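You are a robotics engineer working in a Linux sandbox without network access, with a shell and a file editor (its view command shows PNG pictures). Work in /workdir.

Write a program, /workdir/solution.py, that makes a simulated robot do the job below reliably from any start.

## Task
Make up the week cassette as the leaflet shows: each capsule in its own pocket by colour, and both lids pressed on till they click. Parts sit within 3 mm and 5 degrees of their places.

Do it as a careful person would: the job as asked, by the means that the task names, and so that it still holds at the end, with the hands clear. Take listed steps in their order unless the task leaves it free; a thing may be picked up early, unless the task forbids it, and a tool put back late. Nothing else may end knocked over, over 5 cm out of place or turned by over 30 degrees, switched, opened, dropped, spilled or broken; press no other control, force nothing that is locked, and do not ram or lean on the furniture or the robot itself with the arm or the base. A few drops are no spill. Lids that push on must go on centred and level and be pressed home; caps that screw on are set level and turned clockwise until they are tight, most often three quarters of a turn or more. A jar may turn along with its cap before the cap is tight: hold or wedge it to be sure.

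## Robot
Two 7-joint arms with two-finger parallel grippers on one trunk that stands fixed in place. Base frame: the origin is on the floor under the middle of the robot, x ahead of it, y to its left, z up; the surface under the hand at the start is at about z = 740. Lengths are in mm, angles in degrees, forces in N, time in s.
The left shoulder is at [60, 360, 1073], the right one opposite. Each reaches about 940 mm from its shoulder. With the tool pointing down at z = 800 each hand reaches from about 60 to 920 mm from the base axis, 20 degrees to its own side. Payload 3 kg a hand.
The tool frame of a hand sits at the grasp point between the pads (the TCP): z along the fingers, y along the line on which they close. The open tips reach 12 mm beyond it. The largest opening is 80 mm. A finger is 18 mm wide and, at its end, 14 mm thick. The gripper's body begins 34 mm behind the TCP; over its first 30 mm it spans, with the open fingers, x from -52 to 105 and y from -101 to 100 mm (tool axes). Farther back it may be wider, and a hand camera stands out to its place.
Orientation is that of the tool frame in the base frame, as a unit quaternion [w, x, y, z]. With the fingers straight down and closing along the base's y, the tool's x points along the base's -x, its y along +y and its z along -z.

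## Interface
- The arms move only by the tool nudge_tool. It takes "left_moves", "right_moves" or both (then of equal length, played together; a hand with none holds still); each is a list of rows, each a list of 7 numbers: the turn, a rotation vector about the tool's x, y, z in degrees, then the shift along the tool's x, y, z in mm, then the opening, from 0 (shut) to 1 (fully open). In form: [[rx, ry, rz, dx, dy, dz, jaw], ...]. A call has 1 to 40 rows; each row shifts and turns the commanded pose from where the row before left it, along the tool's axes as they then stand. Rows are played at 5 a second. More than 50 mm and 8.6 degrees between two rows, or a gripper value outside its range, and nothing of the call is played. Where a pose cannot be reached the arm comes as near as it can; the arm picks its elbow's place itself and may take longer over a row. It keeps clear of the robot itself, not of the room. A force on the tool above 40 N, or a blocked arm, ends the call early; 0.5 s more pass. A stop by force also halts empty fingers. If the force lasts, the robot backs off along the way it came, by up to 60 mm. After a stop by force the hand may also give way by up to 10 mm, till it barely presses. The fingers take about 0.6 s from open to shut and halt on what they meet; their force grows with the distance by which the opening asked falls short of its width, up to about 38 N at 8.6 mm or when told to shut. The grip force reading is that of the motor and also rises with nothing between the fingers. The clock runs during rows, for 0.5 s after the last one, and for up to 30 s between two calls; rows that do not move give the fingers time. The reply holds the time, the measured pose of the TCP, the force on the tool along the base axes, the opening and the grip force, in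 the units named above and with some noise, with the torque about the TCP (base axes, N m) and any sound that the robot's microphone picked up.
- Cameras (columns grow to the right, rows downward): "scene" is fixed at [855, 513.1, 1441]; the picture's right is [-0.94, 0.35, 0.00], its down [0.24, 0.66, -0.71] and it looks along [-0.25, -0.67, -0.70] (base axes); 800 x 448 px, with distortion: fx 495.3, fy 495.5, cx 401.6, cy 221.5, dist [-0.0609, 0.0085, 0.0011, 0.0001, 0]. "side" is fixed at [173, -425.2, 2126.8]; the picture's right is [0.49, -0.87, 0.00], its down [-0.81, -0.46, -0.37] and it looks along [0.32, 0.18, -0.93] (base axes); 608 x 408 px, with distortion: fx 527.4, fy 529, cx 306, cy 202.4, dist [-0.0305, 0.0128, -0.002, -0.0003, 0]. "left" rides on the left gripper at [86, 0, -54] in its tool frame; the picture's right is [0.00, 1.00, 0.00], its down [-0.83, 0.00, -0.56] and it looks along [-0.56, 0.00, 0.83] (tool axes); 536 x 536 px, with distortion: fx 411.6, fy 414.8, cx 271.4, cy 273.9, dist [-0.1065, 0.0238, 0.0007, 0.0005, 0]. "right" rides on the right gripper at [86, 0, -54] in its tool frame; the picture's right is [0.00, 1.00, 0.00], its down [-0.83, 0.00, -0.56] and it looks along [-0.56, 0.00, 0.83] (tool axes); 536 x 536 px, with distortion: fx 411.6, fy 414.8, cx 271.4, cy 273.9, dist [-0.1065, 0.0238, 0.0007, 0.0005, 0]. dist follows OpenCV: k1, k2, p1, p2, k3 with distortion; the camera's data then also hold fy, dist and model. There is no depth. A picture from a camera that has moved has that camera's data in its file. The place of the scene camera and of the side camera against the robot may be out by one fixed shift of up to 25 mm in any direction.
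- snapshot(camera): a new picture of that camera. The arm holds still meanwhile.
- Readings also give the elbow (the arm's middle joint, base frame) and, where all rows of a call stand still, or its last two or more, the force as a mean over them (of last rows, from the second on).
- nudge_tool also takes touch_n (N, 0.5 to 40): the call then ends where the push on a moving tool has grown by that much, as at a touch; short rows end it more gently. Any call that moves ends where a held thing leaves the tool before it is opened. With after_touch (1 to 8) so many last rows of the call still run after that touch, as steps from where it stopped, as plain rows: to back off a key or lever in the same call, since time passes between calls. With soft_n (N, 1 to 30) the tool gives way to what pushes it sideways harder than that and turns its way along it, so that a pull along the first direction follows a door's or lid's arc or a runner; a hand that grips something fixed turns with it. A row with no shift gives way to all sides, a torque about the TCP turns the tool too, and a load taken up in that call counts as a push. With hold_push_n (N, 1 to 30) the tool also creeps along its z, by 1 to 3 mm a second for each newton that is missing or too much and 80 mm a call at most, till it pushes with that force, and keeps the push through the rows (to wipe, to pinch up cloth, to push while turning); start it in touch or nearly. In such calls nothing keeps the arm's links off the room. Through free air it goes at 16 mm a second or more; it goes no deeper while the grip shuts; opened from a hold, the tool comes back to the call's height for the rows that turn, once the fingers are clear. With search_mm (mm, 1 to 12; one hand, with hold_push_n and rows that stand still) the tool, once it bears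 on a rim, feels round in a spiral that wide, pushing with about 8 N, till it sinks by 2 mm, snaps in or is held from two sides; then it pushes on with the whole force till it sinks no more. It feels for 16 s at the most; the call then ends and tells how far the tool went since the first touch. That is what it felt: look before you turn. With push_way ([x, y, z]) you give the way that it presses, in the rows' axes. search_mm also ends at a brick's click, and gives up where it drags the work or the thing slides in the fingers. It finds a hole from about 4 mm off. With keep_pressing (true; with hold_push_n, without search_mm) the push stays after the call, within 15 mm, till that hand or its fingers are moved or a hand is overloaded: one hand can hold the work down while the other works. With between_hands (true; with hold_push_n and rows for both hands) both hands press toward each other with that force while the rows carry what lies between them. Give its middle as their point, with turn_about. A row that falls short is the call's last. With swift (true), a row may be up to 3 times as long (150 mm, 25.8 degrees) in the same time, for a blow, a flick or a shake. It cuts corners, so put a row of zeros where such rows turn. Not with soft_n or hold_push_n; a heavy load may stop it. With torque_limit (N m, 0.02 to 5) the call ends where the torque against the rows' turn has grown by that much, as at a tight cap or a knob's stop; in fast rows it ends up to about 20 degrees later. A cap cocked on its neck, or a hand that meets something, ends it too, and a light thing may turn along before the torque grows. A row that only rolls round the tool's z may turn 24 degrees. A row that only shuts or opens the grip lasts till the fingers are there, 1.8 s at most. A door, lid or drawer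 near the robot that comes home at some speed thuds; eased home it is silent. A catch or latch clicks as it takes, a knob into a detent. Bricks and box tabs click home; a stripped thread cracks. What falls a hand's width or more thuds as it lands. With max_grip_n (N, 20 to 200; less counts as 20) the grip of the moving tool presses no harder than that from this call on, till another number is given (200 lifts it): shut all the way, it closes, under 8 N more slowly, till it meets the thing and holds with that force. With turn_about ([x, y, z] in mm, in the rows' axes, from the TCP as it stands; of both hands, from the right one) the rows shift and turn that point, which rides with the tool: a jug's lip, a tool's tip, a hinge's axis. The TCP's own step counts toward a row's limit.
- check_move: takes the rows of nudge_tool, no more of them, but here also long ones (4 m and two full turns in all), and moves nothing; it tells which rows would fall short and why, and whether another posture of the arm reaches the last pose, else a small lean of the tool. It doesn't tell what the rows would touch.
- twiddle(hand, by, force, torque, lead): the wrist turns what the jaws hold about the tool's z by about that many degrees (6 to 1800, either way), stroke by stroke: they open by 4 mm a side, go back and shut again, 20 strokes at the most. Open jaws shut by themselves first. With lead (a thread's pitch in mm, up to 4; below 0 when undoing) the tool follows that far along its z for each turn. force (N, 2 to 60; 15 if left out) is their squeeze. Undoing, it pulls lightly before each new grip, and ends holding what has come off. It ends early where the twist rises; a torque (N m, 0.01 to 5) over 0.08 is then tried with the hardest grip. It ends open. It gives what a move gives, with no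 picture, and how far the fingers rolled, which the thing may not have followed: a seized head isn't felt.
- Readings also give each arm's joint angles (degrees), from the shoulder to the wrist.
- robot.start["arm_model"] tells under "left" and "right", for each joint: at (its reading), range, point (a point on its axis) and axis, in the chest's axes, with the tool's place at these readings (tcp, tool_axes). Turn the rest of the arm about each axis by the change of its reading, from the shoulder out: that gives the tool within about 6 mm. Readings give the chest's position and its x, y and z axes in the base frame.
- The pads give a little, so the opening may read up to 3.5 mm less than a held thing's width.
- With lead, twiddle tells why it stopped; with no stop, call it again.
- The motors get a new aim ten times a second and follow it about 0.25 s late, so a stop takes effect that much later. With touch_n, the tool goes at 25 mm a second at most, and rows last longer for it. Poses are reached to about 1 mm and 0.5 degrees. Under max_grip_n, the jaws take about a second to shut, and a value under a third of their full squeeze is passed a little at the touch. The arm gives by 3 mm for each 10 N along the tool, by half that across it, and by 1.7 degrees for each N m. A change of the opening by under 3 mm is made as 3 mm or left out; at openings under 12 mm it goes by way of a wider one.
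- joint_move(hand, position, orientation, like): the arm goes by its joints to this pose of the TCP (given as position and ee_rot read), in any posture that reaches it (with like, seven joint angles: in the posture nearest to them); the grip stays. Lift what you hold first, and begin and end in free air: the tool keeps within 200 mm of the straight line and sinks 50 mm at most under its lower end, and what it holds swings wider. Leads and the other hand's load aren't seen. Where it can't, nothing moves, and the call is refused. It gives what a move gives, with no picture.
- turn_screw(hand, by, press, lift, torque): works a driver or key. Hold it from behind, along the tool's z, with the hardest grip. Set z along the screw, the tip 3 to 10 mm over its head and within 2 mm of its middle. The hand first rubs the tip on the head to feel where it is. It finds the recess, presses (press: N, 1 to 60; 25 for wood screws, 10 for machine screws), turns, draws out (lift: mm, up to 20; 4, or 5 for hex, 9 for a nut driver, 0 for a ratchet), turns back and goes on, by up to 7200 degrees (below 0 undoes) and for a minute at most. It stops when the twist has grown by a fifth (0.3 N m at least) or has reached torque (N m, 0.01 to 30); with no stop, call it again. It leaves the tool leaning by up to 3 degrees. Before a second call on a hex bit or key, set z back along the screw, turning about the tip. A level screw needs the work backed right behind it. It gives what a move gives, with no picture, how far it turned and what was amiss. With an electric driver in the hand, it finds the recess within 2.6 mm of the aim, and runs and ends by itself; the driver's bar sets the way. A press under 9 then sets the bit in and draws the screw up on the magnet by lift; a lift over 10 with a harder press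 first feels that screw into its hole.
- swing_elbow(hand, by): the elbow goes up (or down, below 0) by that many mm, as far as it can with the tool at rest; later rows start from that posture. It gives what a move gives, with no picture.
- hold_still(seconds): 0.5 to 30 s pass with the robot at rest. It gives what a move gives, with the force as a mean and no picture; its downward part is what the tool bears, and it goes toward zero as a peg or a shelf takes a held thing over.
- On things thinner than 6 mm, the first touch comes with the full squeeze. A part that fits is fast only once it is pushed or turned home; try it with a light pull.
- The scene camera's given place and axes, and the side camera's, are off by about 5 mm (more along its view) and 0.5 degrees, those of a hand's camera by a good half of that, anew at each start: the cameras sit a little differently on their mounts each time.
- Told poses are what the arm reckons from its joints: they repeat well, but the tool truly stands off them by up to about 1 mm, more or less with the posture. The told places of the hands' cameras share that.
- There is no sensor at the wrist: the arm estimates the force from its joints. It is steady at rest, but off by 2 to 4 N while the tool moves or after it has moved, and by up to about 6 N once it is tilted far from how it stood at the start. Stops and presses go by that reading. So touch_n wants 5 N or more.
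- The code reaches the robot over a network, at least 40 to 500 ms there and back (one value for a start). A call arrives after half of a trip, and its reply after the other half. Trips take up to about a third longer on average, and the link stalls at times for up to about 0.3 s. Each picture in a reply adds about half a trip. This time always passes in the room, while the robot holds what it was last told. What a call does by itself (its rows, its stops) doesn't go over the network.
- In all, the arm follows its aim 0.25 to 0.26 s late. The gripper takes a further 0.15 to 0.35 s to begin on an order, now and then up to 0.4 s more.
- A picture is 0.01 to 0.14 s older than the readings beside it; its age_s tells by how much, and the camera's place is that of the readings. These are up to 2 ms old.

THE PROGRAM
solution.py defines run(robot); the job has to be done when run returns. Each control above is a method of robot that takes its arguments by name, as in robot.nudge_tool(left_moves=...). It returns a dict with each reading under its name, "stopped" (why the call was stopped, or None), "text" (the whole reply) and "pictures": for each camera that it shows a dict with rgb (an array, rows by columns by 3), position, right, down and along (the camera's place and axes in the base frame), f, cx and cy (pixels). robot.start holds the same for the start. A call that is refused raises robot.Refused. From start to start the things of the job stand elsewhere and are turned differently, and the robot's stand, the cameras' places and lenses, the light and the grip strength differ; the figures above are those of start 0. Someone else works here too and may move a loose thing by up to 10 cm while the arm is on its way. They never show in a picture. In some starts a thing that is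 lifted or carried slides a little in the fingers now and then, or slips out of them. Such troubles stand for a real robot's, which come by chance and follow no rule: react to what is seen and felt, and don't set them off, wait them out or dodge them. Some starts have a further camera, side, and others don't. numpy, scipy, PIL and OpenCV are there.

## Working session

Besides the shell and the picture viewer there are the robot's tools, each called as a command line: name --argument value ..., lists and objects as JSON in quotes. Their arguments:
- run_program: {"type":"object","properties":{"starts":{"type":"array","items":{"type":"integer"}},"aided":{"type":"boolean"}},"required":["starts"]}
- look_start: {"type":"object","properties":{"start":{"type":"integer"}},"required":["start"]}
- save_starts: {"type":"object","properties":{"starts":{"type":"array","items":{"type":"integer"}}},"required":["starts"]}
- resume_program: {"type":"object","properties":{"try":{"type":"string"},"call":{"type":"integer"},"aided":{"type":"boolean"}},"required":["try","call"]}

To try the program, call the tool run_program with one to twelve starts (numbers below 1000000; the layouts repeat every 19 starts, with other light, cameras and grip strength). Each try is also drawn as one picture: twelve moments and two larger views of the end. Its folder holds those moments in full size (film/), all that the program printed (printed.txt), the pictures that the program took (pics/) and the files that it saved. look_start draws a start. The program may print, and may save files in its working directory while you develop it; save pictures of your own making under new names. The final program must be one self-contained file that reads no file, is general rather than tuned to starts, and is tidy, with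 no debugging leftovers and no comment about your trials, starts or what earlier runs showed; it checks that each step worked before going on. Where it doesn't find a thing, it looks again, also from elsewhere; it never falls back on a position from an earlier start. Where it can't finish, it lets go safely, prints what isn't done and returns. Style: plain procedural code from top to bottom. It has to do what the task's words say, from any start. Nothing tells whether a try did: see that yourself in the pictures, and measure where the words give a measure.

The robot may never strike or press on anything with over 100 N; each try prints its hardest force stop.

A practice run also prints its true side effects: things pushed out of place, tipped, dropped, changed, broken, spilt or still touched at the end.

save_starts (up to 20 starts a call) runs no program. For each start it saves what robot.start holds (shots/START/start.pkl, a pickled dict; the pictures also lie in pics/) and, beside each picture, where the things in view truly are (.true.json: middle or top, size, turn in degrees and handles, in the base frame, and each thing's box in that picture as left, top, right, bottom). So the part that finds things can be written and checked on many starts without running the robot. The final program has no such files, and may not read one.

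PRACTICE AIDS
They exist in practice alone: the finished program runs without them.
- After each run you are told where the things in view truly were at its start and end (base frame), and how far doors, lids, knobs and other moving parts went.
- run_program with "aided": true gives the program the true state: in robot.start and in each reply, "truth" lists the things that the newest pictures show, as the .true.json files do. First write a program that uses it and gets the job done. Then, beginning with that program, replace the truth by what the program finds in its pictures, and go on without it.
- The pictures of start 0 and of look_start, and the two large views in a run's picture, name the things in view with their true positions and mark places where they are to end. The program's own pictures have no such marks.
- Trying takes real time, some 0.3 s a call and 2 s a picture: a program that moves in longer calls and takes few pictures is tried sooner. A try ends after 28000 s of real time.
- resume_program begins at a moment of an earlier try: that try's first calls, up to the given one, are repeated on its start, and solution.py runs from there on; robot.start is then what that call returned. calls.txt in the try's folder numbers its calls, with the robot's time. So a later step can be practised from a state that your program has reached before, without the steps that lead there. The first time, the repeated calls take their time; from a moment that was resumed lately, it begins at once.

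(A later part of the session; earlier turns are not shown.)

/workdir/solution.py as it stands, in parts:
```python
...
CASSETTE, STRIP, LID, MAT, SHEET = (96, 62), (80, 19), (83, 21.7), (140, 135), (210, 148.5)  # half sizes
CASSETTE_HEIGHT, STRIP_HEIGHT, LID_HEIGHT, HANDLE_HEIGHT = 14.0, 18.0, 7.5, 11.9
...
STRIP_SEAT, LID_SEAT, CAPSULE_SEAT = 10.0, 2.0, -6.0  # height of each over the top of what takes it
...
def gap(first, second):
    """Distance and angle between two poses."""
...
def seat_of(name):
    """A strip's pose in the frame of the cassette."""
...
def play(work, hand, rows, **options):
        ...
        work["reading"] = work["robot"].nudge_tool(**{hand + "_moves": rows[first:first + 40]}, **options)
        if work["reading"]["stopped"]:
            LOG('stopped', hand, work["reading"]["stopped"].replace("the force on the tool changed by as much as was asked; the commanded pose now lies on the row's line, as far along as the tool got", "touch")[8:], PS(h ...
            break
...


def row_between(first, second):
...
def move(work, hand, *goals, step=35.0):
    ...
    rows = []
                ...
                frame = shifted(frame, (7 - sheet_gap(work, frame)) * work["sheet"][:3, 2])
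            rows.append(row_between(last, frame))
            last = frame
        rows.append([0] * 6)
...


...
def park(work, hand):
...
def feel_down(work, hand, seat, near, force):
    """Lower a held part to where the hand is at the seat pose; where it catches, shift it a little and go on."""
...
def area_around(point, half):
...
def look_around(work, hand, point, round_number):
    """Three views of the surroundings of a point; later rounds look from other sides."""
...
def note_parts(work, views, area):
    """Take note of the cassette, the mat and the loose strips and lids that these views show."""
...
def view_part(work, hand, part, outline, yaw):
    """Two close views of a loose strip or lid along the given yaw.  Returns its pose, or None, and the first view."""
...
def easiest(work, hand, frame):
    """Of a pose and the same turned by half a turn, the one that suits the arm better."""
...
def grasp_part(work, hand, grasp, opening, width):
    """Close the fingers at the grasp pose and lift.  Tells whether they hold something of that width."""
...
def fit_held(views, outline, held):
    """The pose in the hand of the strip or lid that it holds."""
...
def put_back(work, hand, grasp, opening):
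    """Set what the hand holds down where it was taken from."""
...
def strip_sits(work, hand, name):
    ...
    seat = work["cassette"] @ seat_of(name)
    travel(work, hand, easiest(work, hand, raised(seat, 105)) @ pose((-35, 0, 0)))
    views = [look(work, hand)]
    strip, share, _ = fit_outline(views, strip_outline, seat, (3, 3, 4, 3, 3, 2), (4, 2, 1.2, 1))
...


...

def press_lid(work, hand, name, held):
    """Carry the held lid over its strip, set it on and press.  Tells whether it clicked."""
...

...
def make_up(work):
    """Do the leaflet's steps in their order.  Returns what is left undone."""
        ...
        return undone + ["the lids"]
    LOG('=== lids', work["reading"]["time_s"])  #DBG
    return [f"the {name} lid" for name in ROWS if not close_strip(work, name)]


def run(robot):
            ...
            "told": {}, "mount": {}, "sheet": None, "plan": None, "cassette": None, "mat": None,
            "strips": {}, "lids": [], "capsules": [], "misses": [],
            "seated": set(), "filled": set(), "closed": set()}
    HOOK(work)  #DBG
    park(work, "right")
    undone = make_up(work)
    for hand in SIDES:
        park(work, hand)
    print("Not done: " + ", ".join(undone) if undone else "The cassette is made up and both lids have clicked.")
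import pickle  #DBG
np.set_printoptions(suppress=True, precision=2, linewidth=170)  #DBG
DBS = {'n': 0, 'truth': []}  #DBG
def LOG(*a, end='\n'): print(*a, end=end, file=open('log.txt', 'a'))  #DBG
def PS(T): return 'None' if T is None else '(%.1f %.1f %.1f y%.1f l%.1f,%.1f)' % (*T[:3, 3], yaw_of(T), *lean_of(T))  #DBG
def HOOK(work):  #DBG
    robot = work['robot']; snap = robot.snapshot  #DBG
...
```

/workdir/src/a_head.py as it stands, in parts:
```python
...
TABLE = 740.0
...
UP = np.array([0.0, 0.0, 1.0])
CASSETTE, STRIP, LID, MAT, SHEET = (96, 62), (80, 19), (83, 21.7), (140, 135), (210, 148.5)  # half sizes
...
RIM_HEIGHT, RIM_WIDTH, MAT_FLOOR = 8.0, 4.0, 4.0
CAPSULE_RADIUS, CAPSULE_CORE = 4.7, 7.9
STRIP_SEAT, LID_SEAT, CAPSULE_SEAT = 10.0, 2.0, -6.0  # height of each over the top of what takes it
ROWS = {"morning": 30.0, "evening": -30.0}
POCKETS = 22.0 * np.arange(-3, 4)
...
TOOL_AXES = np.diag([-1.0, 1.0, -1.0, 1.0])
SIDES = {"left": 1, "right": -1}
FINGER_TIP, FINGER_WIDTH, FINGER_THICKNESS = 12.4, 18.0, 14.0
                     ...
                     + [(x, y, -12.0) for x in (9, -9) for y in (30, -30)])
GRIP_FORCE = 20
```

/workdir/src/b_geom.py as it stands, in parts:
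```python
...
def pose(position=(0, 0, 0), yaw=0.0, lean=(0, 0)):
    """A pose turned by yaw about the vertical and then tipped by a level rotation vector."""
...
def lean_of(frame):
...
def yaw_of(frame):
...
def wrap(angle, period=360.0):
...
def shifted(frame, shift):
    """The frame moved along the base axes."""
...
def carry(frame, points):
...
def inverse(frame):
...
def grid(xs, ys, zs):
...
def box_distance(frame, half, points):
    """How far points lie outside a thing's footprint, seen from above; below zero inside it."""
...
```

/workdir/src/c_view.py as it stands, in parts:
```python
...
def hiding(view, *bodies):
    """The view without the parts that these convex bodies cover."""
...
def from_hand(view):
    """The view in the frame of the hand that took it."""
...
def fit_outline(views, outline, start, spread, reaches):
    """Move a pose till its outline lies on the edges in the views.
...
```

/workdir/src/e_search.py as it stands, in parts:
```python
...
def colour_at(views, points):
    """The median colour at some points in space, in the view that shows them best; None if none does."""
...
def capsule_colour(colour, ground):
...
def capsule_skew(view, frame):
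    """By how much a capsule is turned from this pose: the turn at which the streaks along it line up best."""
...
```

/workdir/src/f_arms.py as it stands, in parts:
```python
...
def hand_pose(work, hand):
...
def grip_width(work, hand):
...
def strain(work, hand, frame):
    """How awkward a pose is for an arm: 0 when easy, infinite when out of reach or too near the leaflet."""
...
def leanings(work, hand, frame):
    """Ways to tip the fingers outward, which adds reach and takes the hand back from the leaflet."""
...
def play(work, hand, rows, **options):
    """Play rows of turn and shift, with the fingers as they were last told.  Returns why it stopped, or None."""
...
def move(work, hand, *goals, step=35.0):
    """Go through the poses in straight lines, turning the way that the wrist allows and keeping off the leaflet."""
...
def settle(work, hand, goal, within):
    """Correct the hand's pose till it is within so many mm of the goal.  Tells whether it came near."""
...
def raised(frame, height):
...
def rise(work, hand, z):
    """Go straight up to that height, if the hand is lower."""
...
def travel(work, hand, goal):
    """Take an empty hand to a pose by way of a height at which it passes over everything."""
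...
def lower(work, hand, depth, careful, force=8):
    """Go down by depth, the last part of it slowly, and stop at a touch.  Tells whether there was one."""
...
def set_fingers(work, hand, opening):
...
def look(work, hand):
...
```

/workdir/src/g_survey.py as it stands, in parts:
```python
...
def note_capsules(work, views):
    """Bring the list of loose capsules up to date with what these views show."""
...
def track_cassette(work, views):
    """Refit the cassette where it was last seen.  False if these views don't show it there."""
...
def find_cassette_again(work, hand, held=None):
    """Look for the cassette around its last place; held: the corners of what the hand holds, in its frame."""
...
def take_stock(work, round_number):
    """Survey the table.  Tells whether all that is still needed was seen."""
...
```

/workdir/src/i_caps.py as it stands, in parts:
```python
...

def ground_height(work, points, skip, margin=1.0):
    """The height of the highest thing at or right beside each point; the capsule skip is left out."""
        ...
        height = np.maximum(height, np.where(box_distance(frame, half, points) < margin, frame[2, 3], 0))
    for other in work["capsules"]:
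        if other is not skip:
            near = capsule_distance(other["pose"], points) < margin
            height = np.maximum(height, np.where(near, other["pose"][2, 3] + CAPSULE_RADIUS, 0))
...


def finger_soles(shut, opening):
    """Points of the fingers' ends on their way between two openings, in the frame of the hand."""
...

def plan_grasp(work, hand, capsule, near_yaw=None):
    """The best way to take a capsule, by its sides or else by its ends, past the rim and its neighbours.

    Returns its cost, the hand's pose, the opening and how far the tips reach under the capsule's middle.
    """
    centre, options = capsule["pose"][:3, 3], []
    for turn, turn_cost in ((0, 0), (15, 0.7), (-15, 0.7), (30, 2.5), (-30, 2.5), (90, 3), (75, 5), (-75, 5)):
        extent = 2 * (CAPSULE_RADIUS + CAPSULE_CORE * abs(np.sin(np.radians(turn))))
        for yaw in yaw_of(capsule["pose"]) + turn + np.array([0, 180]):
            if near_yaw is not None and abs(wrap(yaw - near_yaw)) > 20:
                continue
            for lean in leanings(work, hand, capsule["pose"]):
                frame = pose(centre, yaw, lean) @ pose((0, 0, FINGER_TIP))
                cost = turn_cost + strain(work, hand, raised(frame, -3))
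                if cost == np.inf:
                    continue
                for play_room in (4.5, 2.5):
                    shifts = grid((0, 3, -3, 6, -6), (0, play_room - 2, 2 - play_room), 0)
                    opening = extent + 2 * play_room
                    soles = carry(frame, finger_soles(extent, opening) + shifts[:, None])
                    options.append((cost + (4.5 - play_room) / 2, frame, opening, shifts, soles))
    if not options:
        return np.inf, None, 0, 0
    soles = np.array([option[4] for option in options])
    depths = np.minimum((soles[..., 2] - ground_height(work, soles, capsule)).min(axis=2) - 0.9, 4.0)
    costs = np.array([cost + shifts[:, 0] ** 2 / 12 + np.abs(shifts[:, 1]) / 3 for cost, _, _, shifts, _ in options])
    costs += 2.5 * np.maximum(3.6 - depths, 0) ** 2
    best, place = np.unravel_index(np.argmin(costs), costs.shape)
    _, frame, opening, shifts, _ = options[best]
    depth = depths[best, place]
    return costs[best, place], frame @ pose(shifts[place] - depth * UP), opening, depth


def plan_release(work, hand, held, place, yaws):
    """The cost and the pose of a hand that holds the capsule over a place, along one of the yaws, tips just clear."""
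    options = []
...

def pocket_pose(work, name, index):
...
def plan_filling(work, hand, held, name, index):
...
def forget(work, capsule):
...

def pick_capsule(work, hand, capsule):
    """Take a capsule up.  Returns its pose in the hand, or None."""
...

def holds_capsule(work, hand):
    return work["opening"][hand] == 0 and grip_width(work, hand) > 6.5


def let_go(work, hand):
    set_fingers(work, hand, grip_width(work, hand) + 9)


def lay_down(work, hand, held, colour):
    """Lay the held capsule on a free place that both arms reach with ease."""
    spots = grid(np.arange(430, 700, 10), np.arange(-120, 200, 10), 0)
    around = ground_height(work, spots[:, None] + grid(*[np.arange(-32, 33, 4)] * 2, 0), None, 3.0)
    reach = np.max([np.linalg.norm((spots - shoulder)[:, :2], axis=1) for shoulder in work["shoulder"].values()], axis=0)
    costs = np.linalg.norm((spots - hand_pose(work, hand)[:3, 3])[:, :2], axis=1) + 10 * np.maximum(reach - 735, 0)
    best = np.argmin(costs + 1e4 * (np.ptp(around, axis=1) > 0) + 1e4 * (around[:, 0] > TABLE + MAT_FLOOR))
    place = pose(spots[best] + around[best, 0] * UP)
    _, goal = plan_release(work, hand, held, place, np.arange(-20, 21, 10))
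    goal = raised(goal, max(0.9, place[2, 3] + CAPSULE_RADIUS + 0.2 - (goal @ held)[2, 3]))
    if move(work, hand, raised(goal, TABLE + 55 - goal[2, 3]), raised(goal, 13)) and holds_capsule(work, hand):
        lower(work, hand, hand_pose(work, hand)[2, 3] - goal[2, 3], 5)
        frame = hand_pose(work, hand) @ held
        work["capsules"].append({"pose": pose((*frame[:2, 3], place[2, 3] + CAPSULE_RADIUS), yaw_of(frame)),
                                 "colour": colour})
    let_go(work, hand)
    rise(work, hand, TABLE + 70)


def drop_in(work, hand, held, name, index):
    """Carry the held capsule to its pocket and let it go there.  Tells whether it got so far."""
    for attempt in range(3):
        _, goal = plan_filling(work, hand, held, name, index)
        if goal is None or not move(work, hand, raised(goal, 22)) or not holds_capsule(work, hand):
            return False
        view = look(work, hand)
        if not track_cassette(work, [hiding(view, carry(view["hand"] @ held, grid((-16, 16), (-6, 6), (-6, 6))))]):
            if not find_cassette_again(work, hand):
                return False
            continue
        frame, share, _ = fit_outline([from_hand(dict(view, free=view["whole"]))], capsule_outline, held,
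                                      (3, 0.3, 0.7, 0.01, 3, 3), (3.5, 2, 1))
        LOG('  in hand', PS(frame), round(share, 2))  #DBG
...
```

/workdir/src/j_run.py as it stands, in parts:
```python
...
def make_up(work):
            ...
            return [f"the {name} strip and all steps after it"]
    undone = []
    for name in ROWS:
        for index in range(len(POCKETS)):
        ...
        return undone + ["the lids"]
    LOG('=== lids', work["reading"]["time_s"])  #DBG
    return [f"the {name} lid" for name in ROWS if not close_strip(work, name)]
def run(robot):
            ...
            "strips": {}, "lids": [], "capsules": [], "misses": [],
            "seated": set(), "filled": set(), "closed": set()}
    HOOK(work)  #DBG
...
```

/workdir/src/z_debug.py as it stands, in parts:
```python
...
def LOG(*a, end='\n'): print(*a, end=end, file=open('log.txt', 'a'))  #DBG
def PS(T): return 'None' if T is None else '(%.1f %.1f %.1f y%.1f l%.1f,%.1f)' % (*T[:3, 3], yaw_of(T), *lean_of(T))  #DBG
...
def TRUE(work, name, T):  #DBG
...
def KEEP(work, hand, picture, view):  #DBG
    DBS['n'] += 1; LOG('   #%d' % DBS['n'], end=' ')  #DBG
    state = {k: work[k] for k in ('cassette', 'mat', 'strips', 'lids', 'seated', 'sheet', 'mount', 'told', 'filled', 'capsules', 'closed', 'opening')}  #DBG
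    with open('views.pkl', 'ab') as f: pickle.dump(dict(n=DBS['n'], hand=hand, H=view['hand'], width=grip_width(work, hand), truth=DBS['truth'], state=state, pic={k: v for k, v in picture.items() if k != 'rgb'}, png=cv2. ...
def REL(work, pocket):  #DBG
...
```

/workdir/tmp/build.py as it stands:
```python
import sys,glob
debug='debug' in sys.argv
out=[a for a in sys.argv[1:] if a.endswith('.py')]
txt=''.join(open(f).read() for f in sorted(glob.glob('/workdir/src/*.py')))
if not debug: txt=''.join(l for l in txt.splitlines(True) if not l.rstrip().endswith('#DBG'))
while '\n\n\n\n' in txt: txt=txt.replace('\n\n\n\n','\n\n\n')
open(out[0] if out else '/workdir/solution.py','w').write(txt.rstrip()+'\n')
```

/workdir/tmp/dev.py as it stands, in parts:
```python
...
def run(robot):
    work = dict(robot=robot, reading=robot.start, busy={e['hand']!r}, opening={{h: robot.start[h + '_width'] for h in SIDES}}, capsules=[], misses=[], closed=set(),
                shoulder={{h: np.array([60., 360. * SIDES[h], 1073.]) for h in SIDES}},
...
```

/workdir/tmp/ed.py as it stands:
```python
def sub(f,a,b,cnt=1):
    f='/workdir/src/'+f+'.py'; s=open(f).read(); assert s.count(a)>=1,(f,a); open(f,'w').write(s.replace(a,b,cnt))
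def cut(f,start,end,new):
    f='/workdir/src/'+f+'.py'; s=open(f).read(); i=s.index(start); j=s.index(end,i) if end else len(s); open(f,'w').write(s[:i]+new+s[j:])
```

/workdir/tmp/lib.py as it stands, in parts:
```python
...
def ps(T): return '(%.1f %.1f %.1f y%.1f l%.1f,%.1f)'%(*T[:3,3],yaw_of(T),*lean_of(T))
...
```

```bash
cd /workdir
cp -r src tmp/src_v3 && cat > tmp/e1.py <<'E'
exec(open('/workdir/tmp/ed.py').read())
sub('a_head','GRIP_FORCE = 20\n','GRIP_FORCE = 20\nTURN_COSTS = (0, 0.7, 2.5, 16, 18, 16, 12)  # of taking a capsule with the hand turned from it by 0, 15, ... 90 degrees\n')
cut('i_caps','def plan_grasp','def plan_release','''def plan_grasp(work, hand, capsule, near_yaw=None):
    """The best way to take a capsule past the rim and its neighbours: by its sides and deep, where there is room.

    Returns its cost, the hand's pose, the opening and how far the tips reach under the capsule's middle.
    """
    centre, options = capsule["pose"][:3, 3], []
    misses = [yaw_of(miss) for other, miss in work["misses"] if other == hand and np.linalg.norm(miss[:2, 3] - centre[:2]) < 12]
    for turn in range(-75, 105, 15):
        extent = 2 * (CAPSULE_RADIUS + CAPSULE_CORE * abs(np.sin(np.radians(turn))))
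        for yaw in yaw_of(capsule["pose"]) + turn + np.array([0, 180]):
            if near_yaw is not None and abs(wrap(yaw - near_yaw)) > 20:
                continue
            base_cost = TURN_COSTS[abs(turn) // 15] + sum(2 + 3 * (abs(wrap(miss - yaw, 180)) < 35) for miss in misses)
            for lean in leanings(work, hand, capsule["pose"]):
                frame = pose(centre, yaw, lean) @ pose((0, 0, FINGER_TIP))
                cost = base_cost + strain(work, hand, raised(frame, -3))
                for play_room in (4.5, 2.5) if cost < np.inf else ():
                    shifts = grid((0, 3, -3, 6, -6), (0, play_room - 2, 2 - play_room), 0)
                    opening = extent + 2 * play_room
                    soles = carry(frame, finger_soles(extent, opening) + shifts[:, None])
                    options.append((cost + (4.5 - play_room) / 2, frame, opening, shifts, soles))
    if not options:
        return np.inf, None, 0, 0
    soles = np.array([option[4] for option in options])
    clearance = 0.6 - 0.4 * min(len(misses), 2)
    depths = np.minimum((soles[..., 2] - ground_height(work, soles, capsule)).min(axis=2) - clearance, 3.8)
    costs = np.array([cost + shifts[:, 0] ** 2 / 12 + np.abs(shifts[:, 1]) / 3 for cost, _, _, shifts, _ in options])
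    costs += np.minimum(2.5 * (3.8 - depths) ** 2, 10 - depths) + 20 * np.minimum(depths, 0) ** 2
    best, place = np.unravel_index(np.argmin(costs), costs.shape)
    _, frame, opening, shifts, _ = options[best]
    depth = depths[best, place]
    return costs[best, place], frame @ pose(shifts[place] - depth * UP), opening, depth


''')
sub('i_caps','def ground_height(work, points, skip, margin=1.0):','def ground_height(work, points, skip, margin=1.4):')
sub('i_caps','''    for other in work["capsules"]:
        if other is not skip:
''','''    low, high = points.reshape(-1, 3).min(axis=0) - 20, points.reshape(-1, 3).max(axis=0) + 20
    for other in work["capsules"]:
        if other is not skip and np.all((low < other["pose"][:3, 3])[:2] & (other["pose"][:3, 3] < high)[:2]):
''')
cut('i_caps','def pick_capsule','def holds_capsule','''def close_in_on(work, hand, capsule):
    """Bring the hand over a capsule, looking twice on the way.  Returns the capsule as seen from there, or None."""
    work["opening"][hand] = 40
    travel(work, hand, raised(plan_grasp(work, hand, capsule)[1], 70))
    first = look(work, hand)
    note_capsules(work, [first])
    alike = [other for other in work["capsules"] if other["colour"] == capsule["colour"]
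             and np.linalg.norm(other["pose"][:2, 3] - capsule["pose"][:2, 3]) < 12]
    if not alike:
        LOG('capsule not there', PS(capsule["pose"]))  #DBG
        return None
    capsule = alike[0]
    _, grasp, work["opening"][hand], _ = plan_grasp(work, hand, capsule)
    if grasp is None or not move(work, hand, raised(grasp, 70), raised(grasp, 24)):
        return None
    second = look(work, hand)
    frame, share, _ = fit_outline([first, second], capsule_outline, capsule["pose"], (3, 3, 1, 0.01, 3, 8), (3, 1.5, 1))
    LOG('capsule', hand, capsule["colour"], PS(frame), round(share, 2), TRUE(work, 'capsule', frame))  #DBG
    if share < 0.7:
        forget(work, capsule)
        return None
    if abs(frame[2, 3] - capsule["pose"][2, 3]) < 1.8:
        frame = pose((*frame[:2, 3], capsule["pose"][2, 3]), yaw_of(frame))
        frame, _, _ = fit_outline([second], capsule_outline, frame, (3, 3, 0.01, 0.01, 0.01, 8), (2, 1.5, 1))
    capsule["pose"] = frame
    return capsule


def pick_capsule(work, hand, capsule):
    """Take up the capsule under the hand.  Returns its pose in the hand, or None."""
    _, grasp, opening, depth = plan_grasp(work, hand, capsule, yaw_of(hand_pose(work, hand)))
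    if grasp is None:
        return None
    LOG('  grasp', PS(inverse(capsule["pose"]) @ grasp), 'open', round(opening, 1), 'depth', round(depth, 1))  #DBG
    work["opening"][hand] = opening
    if not move(work, hand, raised(grasp, 13)) or not settle(work, hand, raised(grasp, 13), 0.7):
        return None
    touched = lower(work, hand, hand_pose(work, hand)[2, 3] - grasp[2, 3], 5)
    if not touched and 0.4 < hand_pose(work, hand)[2, 3] - grasp[2, 3] < 1.6:
        lower(work, hand, hand_pose(work, hand)[2, 3] - grasp[2, 3], 5)
    held = inverse(hand_pose(work, hand)) @ capsule["pose"]
    LOG('  held', PS(held), end=' ')  #DBG
    if hand_pose(work, hand)[2, 3] > grasp[2, 3] + 1.5:
        LOG('STOPPED HIGH')  #DBG
        return None
    set_fingers(work, hand, 0)
    LOG(grip_width(work, hand))  #DBG
    if not (holds_capsule(work, hand) and rise(work, hand, max(TABLE + 55, grasp[2, 3] + 20)) and holds_capsule(work, hand)):
        set_fingers(work, hand, opening)
        return None
    forget(work, capsule)
    yaw = 0.0 if grip_width(work, hand) < 13 else wrap(yaw_of(held), 180)
    return pose((held[0, 3], 0, held[2, 3]), yaw, lean_of(held))


''')
cut('i_caps','def holds_capsule',None,'''def holds_capsule(work, hand):
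    return work["opening"][hand] == 0 and 6.5 < grip_width(work, hand) < 27


def let_go(work, hand):
    set_fingers(work, hand, grip_width(work, hand) + 9)


def lay_down(work, hand, held, colour):
    """Lay the held capsule on a free place that both arms reach with ease.  Tells whether it got there."""
    spots = grid(np.arange(430, 700, 10), np.arange(-120, 200, 10), 0)
    around = ground_height(work, spots[:, None] + grid(*[np.arange(-32, 33, 4)] * 2, 0), None, 3.0)
    reach = np.max([np.linalg.norm((spots - shoulder)[:, :2], axis=1) for shoulder in work["shoulder"].values()], axis=0)
    costs = np.linalg.norm((spots - hand_pose(work, hand)[:3, 3])[:, :2], axis=1) + 10 * np.maximum(reach - 735, 0)
    best = np.argmin(costs + 1e4 * (np.ptp(around, axis=1) > 0) + 1e4 * (around[:, 0] > TABLE + MAT_FLOOR))
    place = pose(spots[best] + around[best, 0] * UP)
    _, goal = plan_release(work, hand, held, place, np.arange(-20, 21, 10))
    goal = raised(goal, max(0.9, place[2, 3] + CAPSULE_RADIUS + 0.2 - (goal @ held)[2, 3]))
    move(work, hand, *way_round(work, hand, raised(goal, TABLE + 55 - goal[2, 3])), raised(goal, 13))
    arrived = holds_capsule(work, hand)
    if arrived:
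        lower(work, hand, hand_pose(work, hand)[2, 3] - goal[2, 3], 5)
        frame = hand_pose(work, hand) @ held
        work["capsules"].append({"pose": pose((*frame[:2, 3], place[2, 3] + CAPSULE_RADIUS), yaw_of(frame)),
                                 "colour": colour})
    let_go(work, hand)
    rise(work, hand, TABLE + 70)
    return arrived


def way_round(work, hand, goal):
    """The shortest way to a pose that keeps a capsule from passing over the cassette, as far as that can be done."""
    x, y, z = carry(inverse(work["cassette"]), goal[:3, 3])
    end, side = np.add(CASSETTE, 16) * (1, np.sign(y))
    detours = [[], [(x, side)]]
    for sign in (1, -1):
        detours += [[(sign * end, side)], [(sign * end, side), (x, side)], [(sign * end, -side), (sign * end, side)],
                    [(sign * end, -side), (sign * end, side), (x, side)]]
    options = []
    for detour in detours:
        way = [shifted(goal, carry(work["cassette"], (*point, z)) - goal[:3, 3]) for point in detour] + [goal]
        corners = np.array([frame[:3, 3] for frame in [hand_pose(work, hand)] + way])
        points = np.linspace(corners[:-1], corners[1:], 50)
        risk = 1 + 15 * (box_distance(work["cassette"], CASSETTE, points) < 10)
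        length = np.sum(risk.mean(axis=0) * np.linalg.norm(np.diff(corners, axis=0), axis=1))
        options.append((length + 40 * sum(strain(work, hand, frame) for frame in way[:-1]), way))
    return min(options, key=lambda option: option[0])[1]


def drop_in(work, hand, held, name, index):
    """Carry the held capsule to its pocket and let it go there."""
    for attempt in range(3):
        cost, goal = plan_filling(work, hand, held, name, index)
        if cost == np.inf or not move(work, hand, *way_round(work, hand, raised(goal, 22))) or not holds_capsule(work, hand):
            return
        view = look(work, hand)
        if not track_cassette(work, [hiding(view, carry(view["hand"] @ held, grid((-16, 16), (-6, 6), (-6, 6))))]):
            return
        frame, share, _ = fit_outline([from_hand(dict(view, free=view["whole"]))], capsule_outline, held,
                                      (3, 0.3, 0.7, 0.01, 3, 3), (3.5, 2, 1))
        LOG('  in hand', PS(frame), round(share, 2))  #DBG
        if share < 0.7 or np.linalg.norm(lean_of(frame)) > 20:
            return
        held = frame
        cost, goal = plan_filling(work, hand, held, name, index)
        if cost == np.inf or not move(work, hand, raised(goal, 7)):
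            return
        if settle(work, hand, raised(goal, 7), 0.9) and holds_capsule(work, hand):
            lower(work, hand, hand_pose(work, hand)[2, 3] - goal[2, 3], 4)
            let_go(work, hand)
            return


def view_pocket(work, hand, name, index):
    """A close view of a pocket, with the cassette's place brought up to date; None if the cassette is not found."""
    for attempt in range(3):
        pocket = pocket_pose(work, name, index)
        stands = [pocket @ pose(yaw=yaw) @ pose((ahead, 0, height), 0, (0, tip))
                  for ahead, height, tip in ((35, 40, 0), (15, 55, 0), (0, 76, 0), (-15, 55, -15)) for yaw in (0, 180)]
        travel(work, hand, min(stands, key=lambda stand: strain(work, hand, stand) + stand[2, 3] / 15))
        view = look(work, hand)
        if track_cassette(work, [view]):
            return view
        if not find_cassette_again(work, hand):
            break
    return None


def pocket_content(work, view, name, index):
    """The colour of the capsule that lies in a pocket, "empty", or None where that is not clear."""
    pocket = pocket_pose(work, name, index)
    inside = colour_at([view], carry(pocket, grid(np.arange(-6, 7, 2), (-2, -1, 0, 1, 2), CAPSULE_SEAT + 2)))
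    ground = colour_at([view], carry(pocket, grid(np.arange(-10, 11, 4), (-11, 11), 0)))
    if inside is None or ground is None:
        return None
    red, green, blue = tint = np.log(inside / ground)
    LOG('  pocket', name, index, tint, capsule_colour(inside, ground), REL(work, pocket))  #DBG
    if abs(red - green) < 0.25 and abs(red - blue) < 0.43 and tint.mean() < -0.15:
        return "empty"
    return capsule_colour(inside, ground)


def pocket_skew(work, view, name, index):
    """By how much the capsule in a pocket is turned from it; None if it is not seen lying on the pocket's floor."""
    seat = raised(pocket_pose(work, name, index), CAPSULE_SEAT)
    frame, share, _ = fit_outline([view], capsule_outline, seat, (2, 1, 0.1, 0.01, 0.01, 0.01), (3, 1.5, 1))
    LOG('  skew', capsule_skew(view, frame), PS(inverse(seat) @ frame), round(share, 2))  #DBG
    return capsule_skew(view, frame) if share > 0.5 else None


def plan_stroke(work, hand, name, index):
    """A pose in which an edge of the shut fingers lies along a pocket's capsule, and the way across it from there."""
    options = []
    for yaw in (0, 180):
        pocket = pocket_pose(work, name, index) @ pose(yaw=yaw)
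        for side in (1, -1):
            frame = pocket @ pose((0, 6.5 * side, -3), 0, (-20 * side, 0)) @ pose((0, -FINGER_THICKNESS * side, FINGER_TIP))
            options.append((strain(work, hand, frame), frame, -side * pocket[:3, 1]))
    return min(options, key=lambda option: option[0])


def straighten(work, name, index):
    """Roll a capsule that lies askew against its pocket's side till it lies straight."""
    hand = min(SIDES, key=lambda hand: plan_stroke(work, hand, name, index)[0] + 2 * (hand != work["busy"]))
    for stroke in range(5):
        view = view_pocket(work, hand, name, index)
        skew = None if view is None else pocket_skew(work, view, name, index)
        cost, frame, across = plan_stroke(work, hand, name, index)
        if skew is None or abs(skew) < 3 or cost == np.inf:
            return
        set_fingers(work, hand, 0)
        if travel(work, hand, raised(frame, 9)) and settle(work, hand, raised(frame, 9), 0.5) and lower(work, hand, 13, 13, 7):
            axes = (hand_pose(work, hand) @ TOOL_AXES)[:3, :3].T
            play(work, hand, [[0, 0, 0, *(axes @ step)] for step in [-UP] + [across] * 6])
        rise(work, hand, TABLE + 70)
        work["opening"][hand] = 18


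def choose_capsule(work, name, index):
    """The hand and the capsule to go on with, and whether that hand also reaches the pocket."""
    filling = {hand: plan_filling(work, hand, pose((0, 0, -9)), name, index)[0] for hand in SIDES}
    options = []
    for capsule in work["capsules"]:
        if capsule["colour"] == work["plan"][name][index]:
            for hand in SIDES:
                direct = filling[hand] <= max(5, min(filling.values()))
                cost = plan_grasp(work, hand, capsule)[0] + (filling[hand] if direct else 12) + 2 * (hand != work["busy"])
                cost += max(0, box_distance(work["mat"], MAT, capsule["pose"][:3, 3]) - 150) / 5
                if cost < np.inf:
                    options.append((cost, hand, capsule, direct))
    return min(options, key=lambda option: option[0])[1:] if options else None


def bring_capsule(work, name, index):
    """Take a capsule of the pocket's colour there, or to a place from which that is easier.  False after a mishap."""
    choice = choose_capsule(work, name, index)
    if choice is None:
        return False
    hand, capsule, direct = choice
    capsule = close_in_on(work, hand, capsule)
    if capsule is None:
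        return False
    held = pick_capsule(work, hand, capsule)
    if held is None:
        work["misses"].append((hand, hand_pose(work, hand)))
        return False
    if not direct or FINGER_TIP + held[2, 3] < 2 or grip_width(work, hand) > 13:
        return lay_down(work, hand, held, capsule["colour"])
    drop_in(work, hand, held, name, index)
    if holds_capsule(work, hand):
        lay_down(work, hand, held, capsule["colour"])
        return False
    view = view_pocket(work, hand, name, index)
    content = None if view is None else pocket_content(work, view, name, index)
    if content in ("empty", None):
        return False
    work["filled"][name, index] = content
    skew = pocket_skew(work, view, name, index)
    if skew is None or abs(skew) > 3:
        straighten(work, name, index)
    return True


def fill_pocket(work, name, index):
    """Go on till a capsule lies in the pocket; after each mishap the whole table is looked over anew."""
    mishaps = 0
    for attempt in range(20):
        if (name, index) in work["filled"] or mishaps > 7:
            break
        if not bring_capsule(work, name, index):
            LOG('MISHAP')  #DBG
            mishaps += 1
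            take_stock(work, mishaps)
            check_pockets(work)


def check_pockets(work):
    """Look into all pockets and note what lies in them."""
    hand = min(SIDES, key=lambda hand: plan_filling(work, hand, pose((0, 0, -9)), "morning", 3)[0])
    work["opening"][hand] = 80
    for name in ROWS:
        for middle, indices in ((1, (0, 1, 2)), (4, (3, 4, 5, 6))):
            view = view_pocket(work, hand, name, middle)
            for index in indices if view is not None else ():
                content = pocket_content(work, view, name, index)
                if content == "empty":
                    work["filled"].pop((name, index), None)
                elif content:
                    work["filled"][name, index] = content
''')
sub('j_run','"filled": set()','"filled": {}')
cut('j_run','    undone = []\n','    LOG(\'=== lids','''    pockets = [(name, index) for name in ROWS for index in range(len(POCKETS))]
    for name, index in pockets:
        LOG('=== pocket', name, index, work["reading"]["time_s"])  #DBG
        fill_pocket(work, name, index)
    check_pockets(work)
    undone = [f"{name} pocket {index + 1}" for name, index in pockets
              if work["filled"].get((name, index)) != work["plan"][name][index]]
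    if undone:
        return undone + ["the lids"]
''')
E
python3 tmp/e1.py && cat > tmp/t10.py <<'E'
exec(open('/workdir/tmp/lib.py').read())
work=dict(mat=pose((600,100,748)),strips={},lids=[],cassette=pose((600,-200,754)),seated=set(),capsules=[],misses=[],sheet=None,shoulder={h:np.array([60.,360.*SIDES[h],1073.]) for h in SIDES})
def show(tag,c):
    work['capsules']=[c]+work.get('extra',[]); t=time.time()
    cost,g,o,d=plan_grasp(work,'left',c)
    print(tag,'cost %.1f depth %.1f open %.1f'%(cost,d,o),ps(inverse(c['pose'])@g),'%.2fs'%(time.time()-t))
for a in (0,15,30,45,60,75,90):
    ext=4.7+7.9*np.sin(np.radians(a))
    show(f'in {a}',dict(pose=pose((600,100+131-ext,748.7),a),colour='red'))
for a in (0,15,30,45,60,75,90):
    ext=4.7+7.9*np.sin(np.radians(a))
    show(f'out {a}',dict(pose=pose((600,100+135+ext,744.7),a),colour='red'))
for a in (0,15,30,45,60,75,90):
    ext=4.7+7.9*np.sin(np.radians(a))
    show(f'cas {a}',dict(pose=pose((600,-200+62+ext,744.7),a),colour='red'))
E
python3 tmp/t10.py
```

```text
in 0 cost 10.2 depth 0.1 open 18.4 (0.0 0.0 12.3 y0.0 l0.0,0.0) 0.12s
in 15 cost 10.3 depth 0.1 open 18.4 (0.0 0.0 12.3 y0.0 l0.0,0.0) 0.09s
in 30 cost 10.3 depth 0.1 open 18.4 (0.0 0.0 12.3 y0.0 l0.0,0.0) 0.10s
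in 45 cost 10.3 depth 0.1 open 18.4 (0.0 0.0 12.3 y180.0 l0.0,0.0) 0.10s
in 60 cost 2.7 depth 3.8 open 26.3 (-0.0 0.0 8.6 y-150.0 l0.0,0.0) 0.10s
in 75 cost 0.9 depth 3.8 open 22.5 (-0.0 0.0 8.6 y-165.0 l0.0,0.0) 0.10s
in 90 cost 0.2 depth 3.8 open 18.4 (0.0 0.0 8.6 y180.0 l0.0,0.0) 0.10s
out 0 cost 15.2 depth 3.8 open 34.2 (0.0 6.0 8.6 y-90.0 l0.0,0.0) 0.10s
out 15 cost 19.2 depth 3.8 open 33.7 (1.6 5.8 8.6 y-105.0 l0.0,0.0) 0.10s
out 30 cost 18.9 depth 3.8 open 32.1 (1.5 2.6 8.6 y-120.0 l0.0,0.0) 0.11s
out 45 cost 16.9 depth 3.8 open 29.6 (2.1 2.1 8.6 y-135.0 l0.0,0.0) 0.11s
out 60 cost 2.7 depth 3.8 open 26.3 (-0.0 0.0 8.6 y-150.0 l0.0,0.0) 0.10s
out 75 cost 0.9 depth 3.8 open 22.5 (0.0 -0.0 8.6 y-165.0 l0.0,0.0) 0.10s
out 90 cost 0.2 depth 3.8 open 18.4 (0.0 0.0 8.6 y180.0 l0.0,0.0) 0.10s
cas 0 cost 15.0 depth 3.8 open 34.2 (0.0 6.0 8.6 y-90.0 l0.0,0.0) 0.10s
cas 15 cost 19.0 depth 3.8 open 33.7 (1.6 5.8 8.6 y-105.0 l0.0,0.0) 0.10s
cas 30 cost 18.8 depth 3.8 open 32.1 (1.5 2.6 8.6 y-120.0 l0.0,0.0) 0.10s
cas 45 cost 16.8 depth 3.8 open 29.6 (2.1 2.1 8.6 y-135.0 l0.0,0.0) 0.10s
cas 60 cost 2.5 depth 3.8 open 26.3 (-0.0 0.0 8.6 y-150.0 l0.0,0.0) 0.09s
cas 75 cost 0.7 depth 3.8 open 22.5 (0.0 -0.0 8.6 y-165.0 l0.0,0.0) 0.10s
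cas 90 cost 0.0 depth 3.8 open 18.4 (0.0 0.0 8.6 y180.0 l0.0,0.0) 0.10s
```

```bash
cd /workdir && grep -n "def " src/i_caps.py && cat > tmp/e2.py <<'E'
exec(open('/workdir/tmp/ed.py').read())
# sounds, long rows
sub('f_arms','''        if work["reading"]["stopped"]:
            LOG''','''        work["heard"] += work["reading"].get("heard") or ""
        if work["reading"].get("heard"): LOG('heard', work["reading"]["heard"])  #DBG
        if work["reading"]["stopped"]:
            LOG''')
sub('f_arms','''            rows.append(row_between(last, frame))
''','''            pieces = int(gap(last, frame)[0] / 48) + 1
            rows += [np.divide(row_between(last, frame), pieces)] * pieces
''')
sub('j_run','"misses": [],','"misses": [], "heard": "",')
# strips
sub('h_parts','''    travel(work, hand, easiest(work, hand, raised(seat, 105)) @ pose((-35, 0, 0)))
''','''    travel(work, hand, easiest(work, hand, seat @ pose((0, 0, 76), 90)))
''')
cut('h_parts','def press_lid',None,'''def aim_lid(work, hand, name, held):
    """Bring the held lid just over its strip.  Returns the hand's pose with the lid on, or None."""
    def over_strip(height):
        return raised(strip, LID_SEAT + height) @ pose(yaw=flip) @ inverse(held)

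    for attempt in range(4):
        strip = work["cassette"] @ seat_of(name)
        flip = min((0, 180), key=lambda yaw: strain(work, hand, strip @ pose((0, 0, 17), yaw)))
        rise(work, hand, over_strip(30)[2, 3])
        if not move(work, hand, over_strip(50) @ pose((-15, 0, 0))) or grip_width(work, hand) < 8:
            break
        view = look(work, hand)
        held = fit_held([view], lid_outline, held)
        handle = carry(held, grid((-18, 18), (-7, 7), (0, HANDLE_HEIGHT)))
        if not track_cassette(work, [hiding(view, carry(view["hand"], handle))]):
            if not find_cassette_again(work, hand, handle):
                break
            continue
        strip = work["cassette"] @ seat_of(name)
        if not move(work, hand, over_strip(20)) or grip_width(work, hand) < 8:
            break
        view = look(work, hand)
        held = fit_held([view], lid_outline, held)
        views = [hiding(view, carry(view["hand"], handle))]
        if not track_cassette(work, views):
            continue
        strip, share, _ = fit_outline(views, strip_outline, work["cassette"] @ seat_of(name),
                                      (0.7, 0.7, 0.3, 0.1, 0.1, 0.5), (1.2, 1, 0.8))
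        LOG('strip under lid', PS(inverse(work["cassette"] @ seat_of(name)) @ strip), round(share, 2))  #DBG
        strip = pose(strip[:3, 3], yaw_of(strip))
        if move(work, hand, over_strip(10)) and settle(work, hand, over_strip(10), 0.4) and grip_width(work, hand) > 8:
            return over_strip(0)
    return None


def press_lid(work, hand, name, held):
    """Set the held lid on its strip and press.  Returns "clicked", "on" if it went on without a click, or None."""
    held = fit_held([look(work, hand)], lid_outline, held)
    outcome = None
    for attempt in range(3):
        seat = aim_lid(work, hand, name, held)
        if seat is None:
            return None
        work["heard"] = ""
        outcome = "on" if feel_down(work, hand, seat, 3.8, 7) else None
        for force in (18, 28, 37) if outcome else ():
            if "snap" not in work["heard"] and "click" not in work["heard"]:
                lower(work, hand, hand_pose(work, hand)[2, 3] - seat[2, 3] + 2 + 0.7 * force, 50, force)
                LOG('pressed', force, PS(inverse(seat) @ hand_pose(work, hand)), work["reading"][hand + "_force"])  #DBG
        if "snap" in work["heard"] or "click" in work["heard"]:
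            return "clicked"
    return outcome


def close_strip(work, name, hand="right"):
    """Put a lid on a strip.  Tells whether it clicked."""
    for attempt in range(6):
        if not work["lids"]:
            take_stock(work, attempt)
            continue
        work["opening"][hand] = 44
        work["lids"].sort(key=lambda lid: strain(work, hand, easiest(work, hand, lid)) + lid[0, 3] / 100)
        near = easiest(work, hand, work["lids"].pop(0))
        lid, _ = view_part(work, hand, near, lid_outline, yaw_of(near))
        if lid is None:
            note_parts(work, look_around(work, hand, near[:3, 3], attempt), area_around(near[:3, 3], 300))
            continue
        grip = pose((-np.clip(work["mount"][hand][0, 3] + LID[0] + 4, 0, 6), 0, FINGER_TIP + 2.5))
        outcome = grasp_part(work, hand, lid @ grip, 24, 12) and press_lid(work, hand, name, inverse(grip))
        if outcome:
            set_fingers(work, hand, 24)
            rise(work, hand, TABLE + 90)
            work["closed"].add(name)
            return outcome == "clicked"
        if grip_width(work, hand) < 3:
            lid = hand_pose(work, hand)
        put_back(work, hand, lid @ grip, 24)
        note_parts(work, look_around(work, hand, lid[:3, 3], attempt), area_around(lid[:3, 3], 300))
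    return False
''')
sub('j_run','''    park(work, "right")
    undone = make_up(work)
    for hand in SIDES:
        park(work, hand)
''','''    try:
        park(work, "right")
        undone = make_up(work)
    except robot.Refused as refusal:
        undone = [f"the rest, after a refused move ({refusal})"]
    for hand in SIDES:
        if work["opening"][hand] == 0 and grip_width(work, hand) > 3:
            lower(work, hand, hand_pose(work, hand)[2, 3] - TABLE - FINGER_TIP, 30)
            let_go(work, hand)
        park(work, hand)
''')
sub('j_run','''    LOG('=== lids', work["reading"]["time_s"])  #DBG
    return [f"the {name} lid" for name in ROWS if not close_strip(work, name)]''','''    LOG('=== lids', work["reading"]["time_s"])  #DBG
    undone = [f"the {name} lid" for name in ROWS if not close_strip(work, name)]
    FINAL(work)  #DBG
    return undone''')
open('/workdir/src/z_debug.py','a').write('''def FINAL(work):  #DBG
    for name in ROWS:  #DBG
        seat = work["cassette"] @ seat_of(name); work["opening"]["right"] = 80  #DBG
        travel(work, "right", easiest(work, "right", seat @ pose((0, 0, 76), 90))); v = look(work, "right")  #DBG
        f, share, _ = fit_outline([v], lid_outline, raised(seat, LID_SEAT), (2, 2, 3, 1, 3, 2), (3, 2, 1)); LOG('final lid', name, PS(inverse(seat) @ f), round(share, 2))  #DBG
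''')
sub('z_debug',"'closed', 'opening')","'closed', 'opening', 'misses', 'plan')")
E
python3 tmp/e2.py && sed -i "s/closed=set(),/closed=set(), heard='',/" tmp/dev.py && python3 tmp/build.py debug && python3 -m pyflakes solution.py | head; python3 -c "import ast;ast.parse(open('solution.py').read())"
```

```text
4:def capsule_distance(frame, points):
9:def ground_height(work, points, skip, margin=1.4):
28:def finger_soles(shut, opening):
34:def plan_grasp(work, hand, capsule, near_yaw=None):
68:def plan_release(work, hand, held, place, yaws):
80:def pocket_pose(work, name, index):
84:def plan_filling(work, hand, held, name, index):
89:def forget(work, capsule):
93:def close_in_on(work, hand, capsule):
121:def pick_capsule(work, hand, capsule):
148:def holds_capsule(work, hand):
152:def let_go(work, hand):
156:def lay_down(work, hand, held, colour):
178:def way_round(work, hand, goal):
197:def drop_in(work, hand, held, name, index):
221:def view_pocket(work, hand, name, index):
236:def pocket_content(work, view, name, index):
250:def pocket_skew(work, view, name, index):
258:def plan_stroke(work, hand, name, index):
269:def straighten(work, name, index):
286:def choose_capsule(work, name, index):
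301:def bring_capsule(work, name, index):
331:def fill_pocket(work, name, index):
344:def check_pockets(work):
python3.13: No module named pyflakes
```

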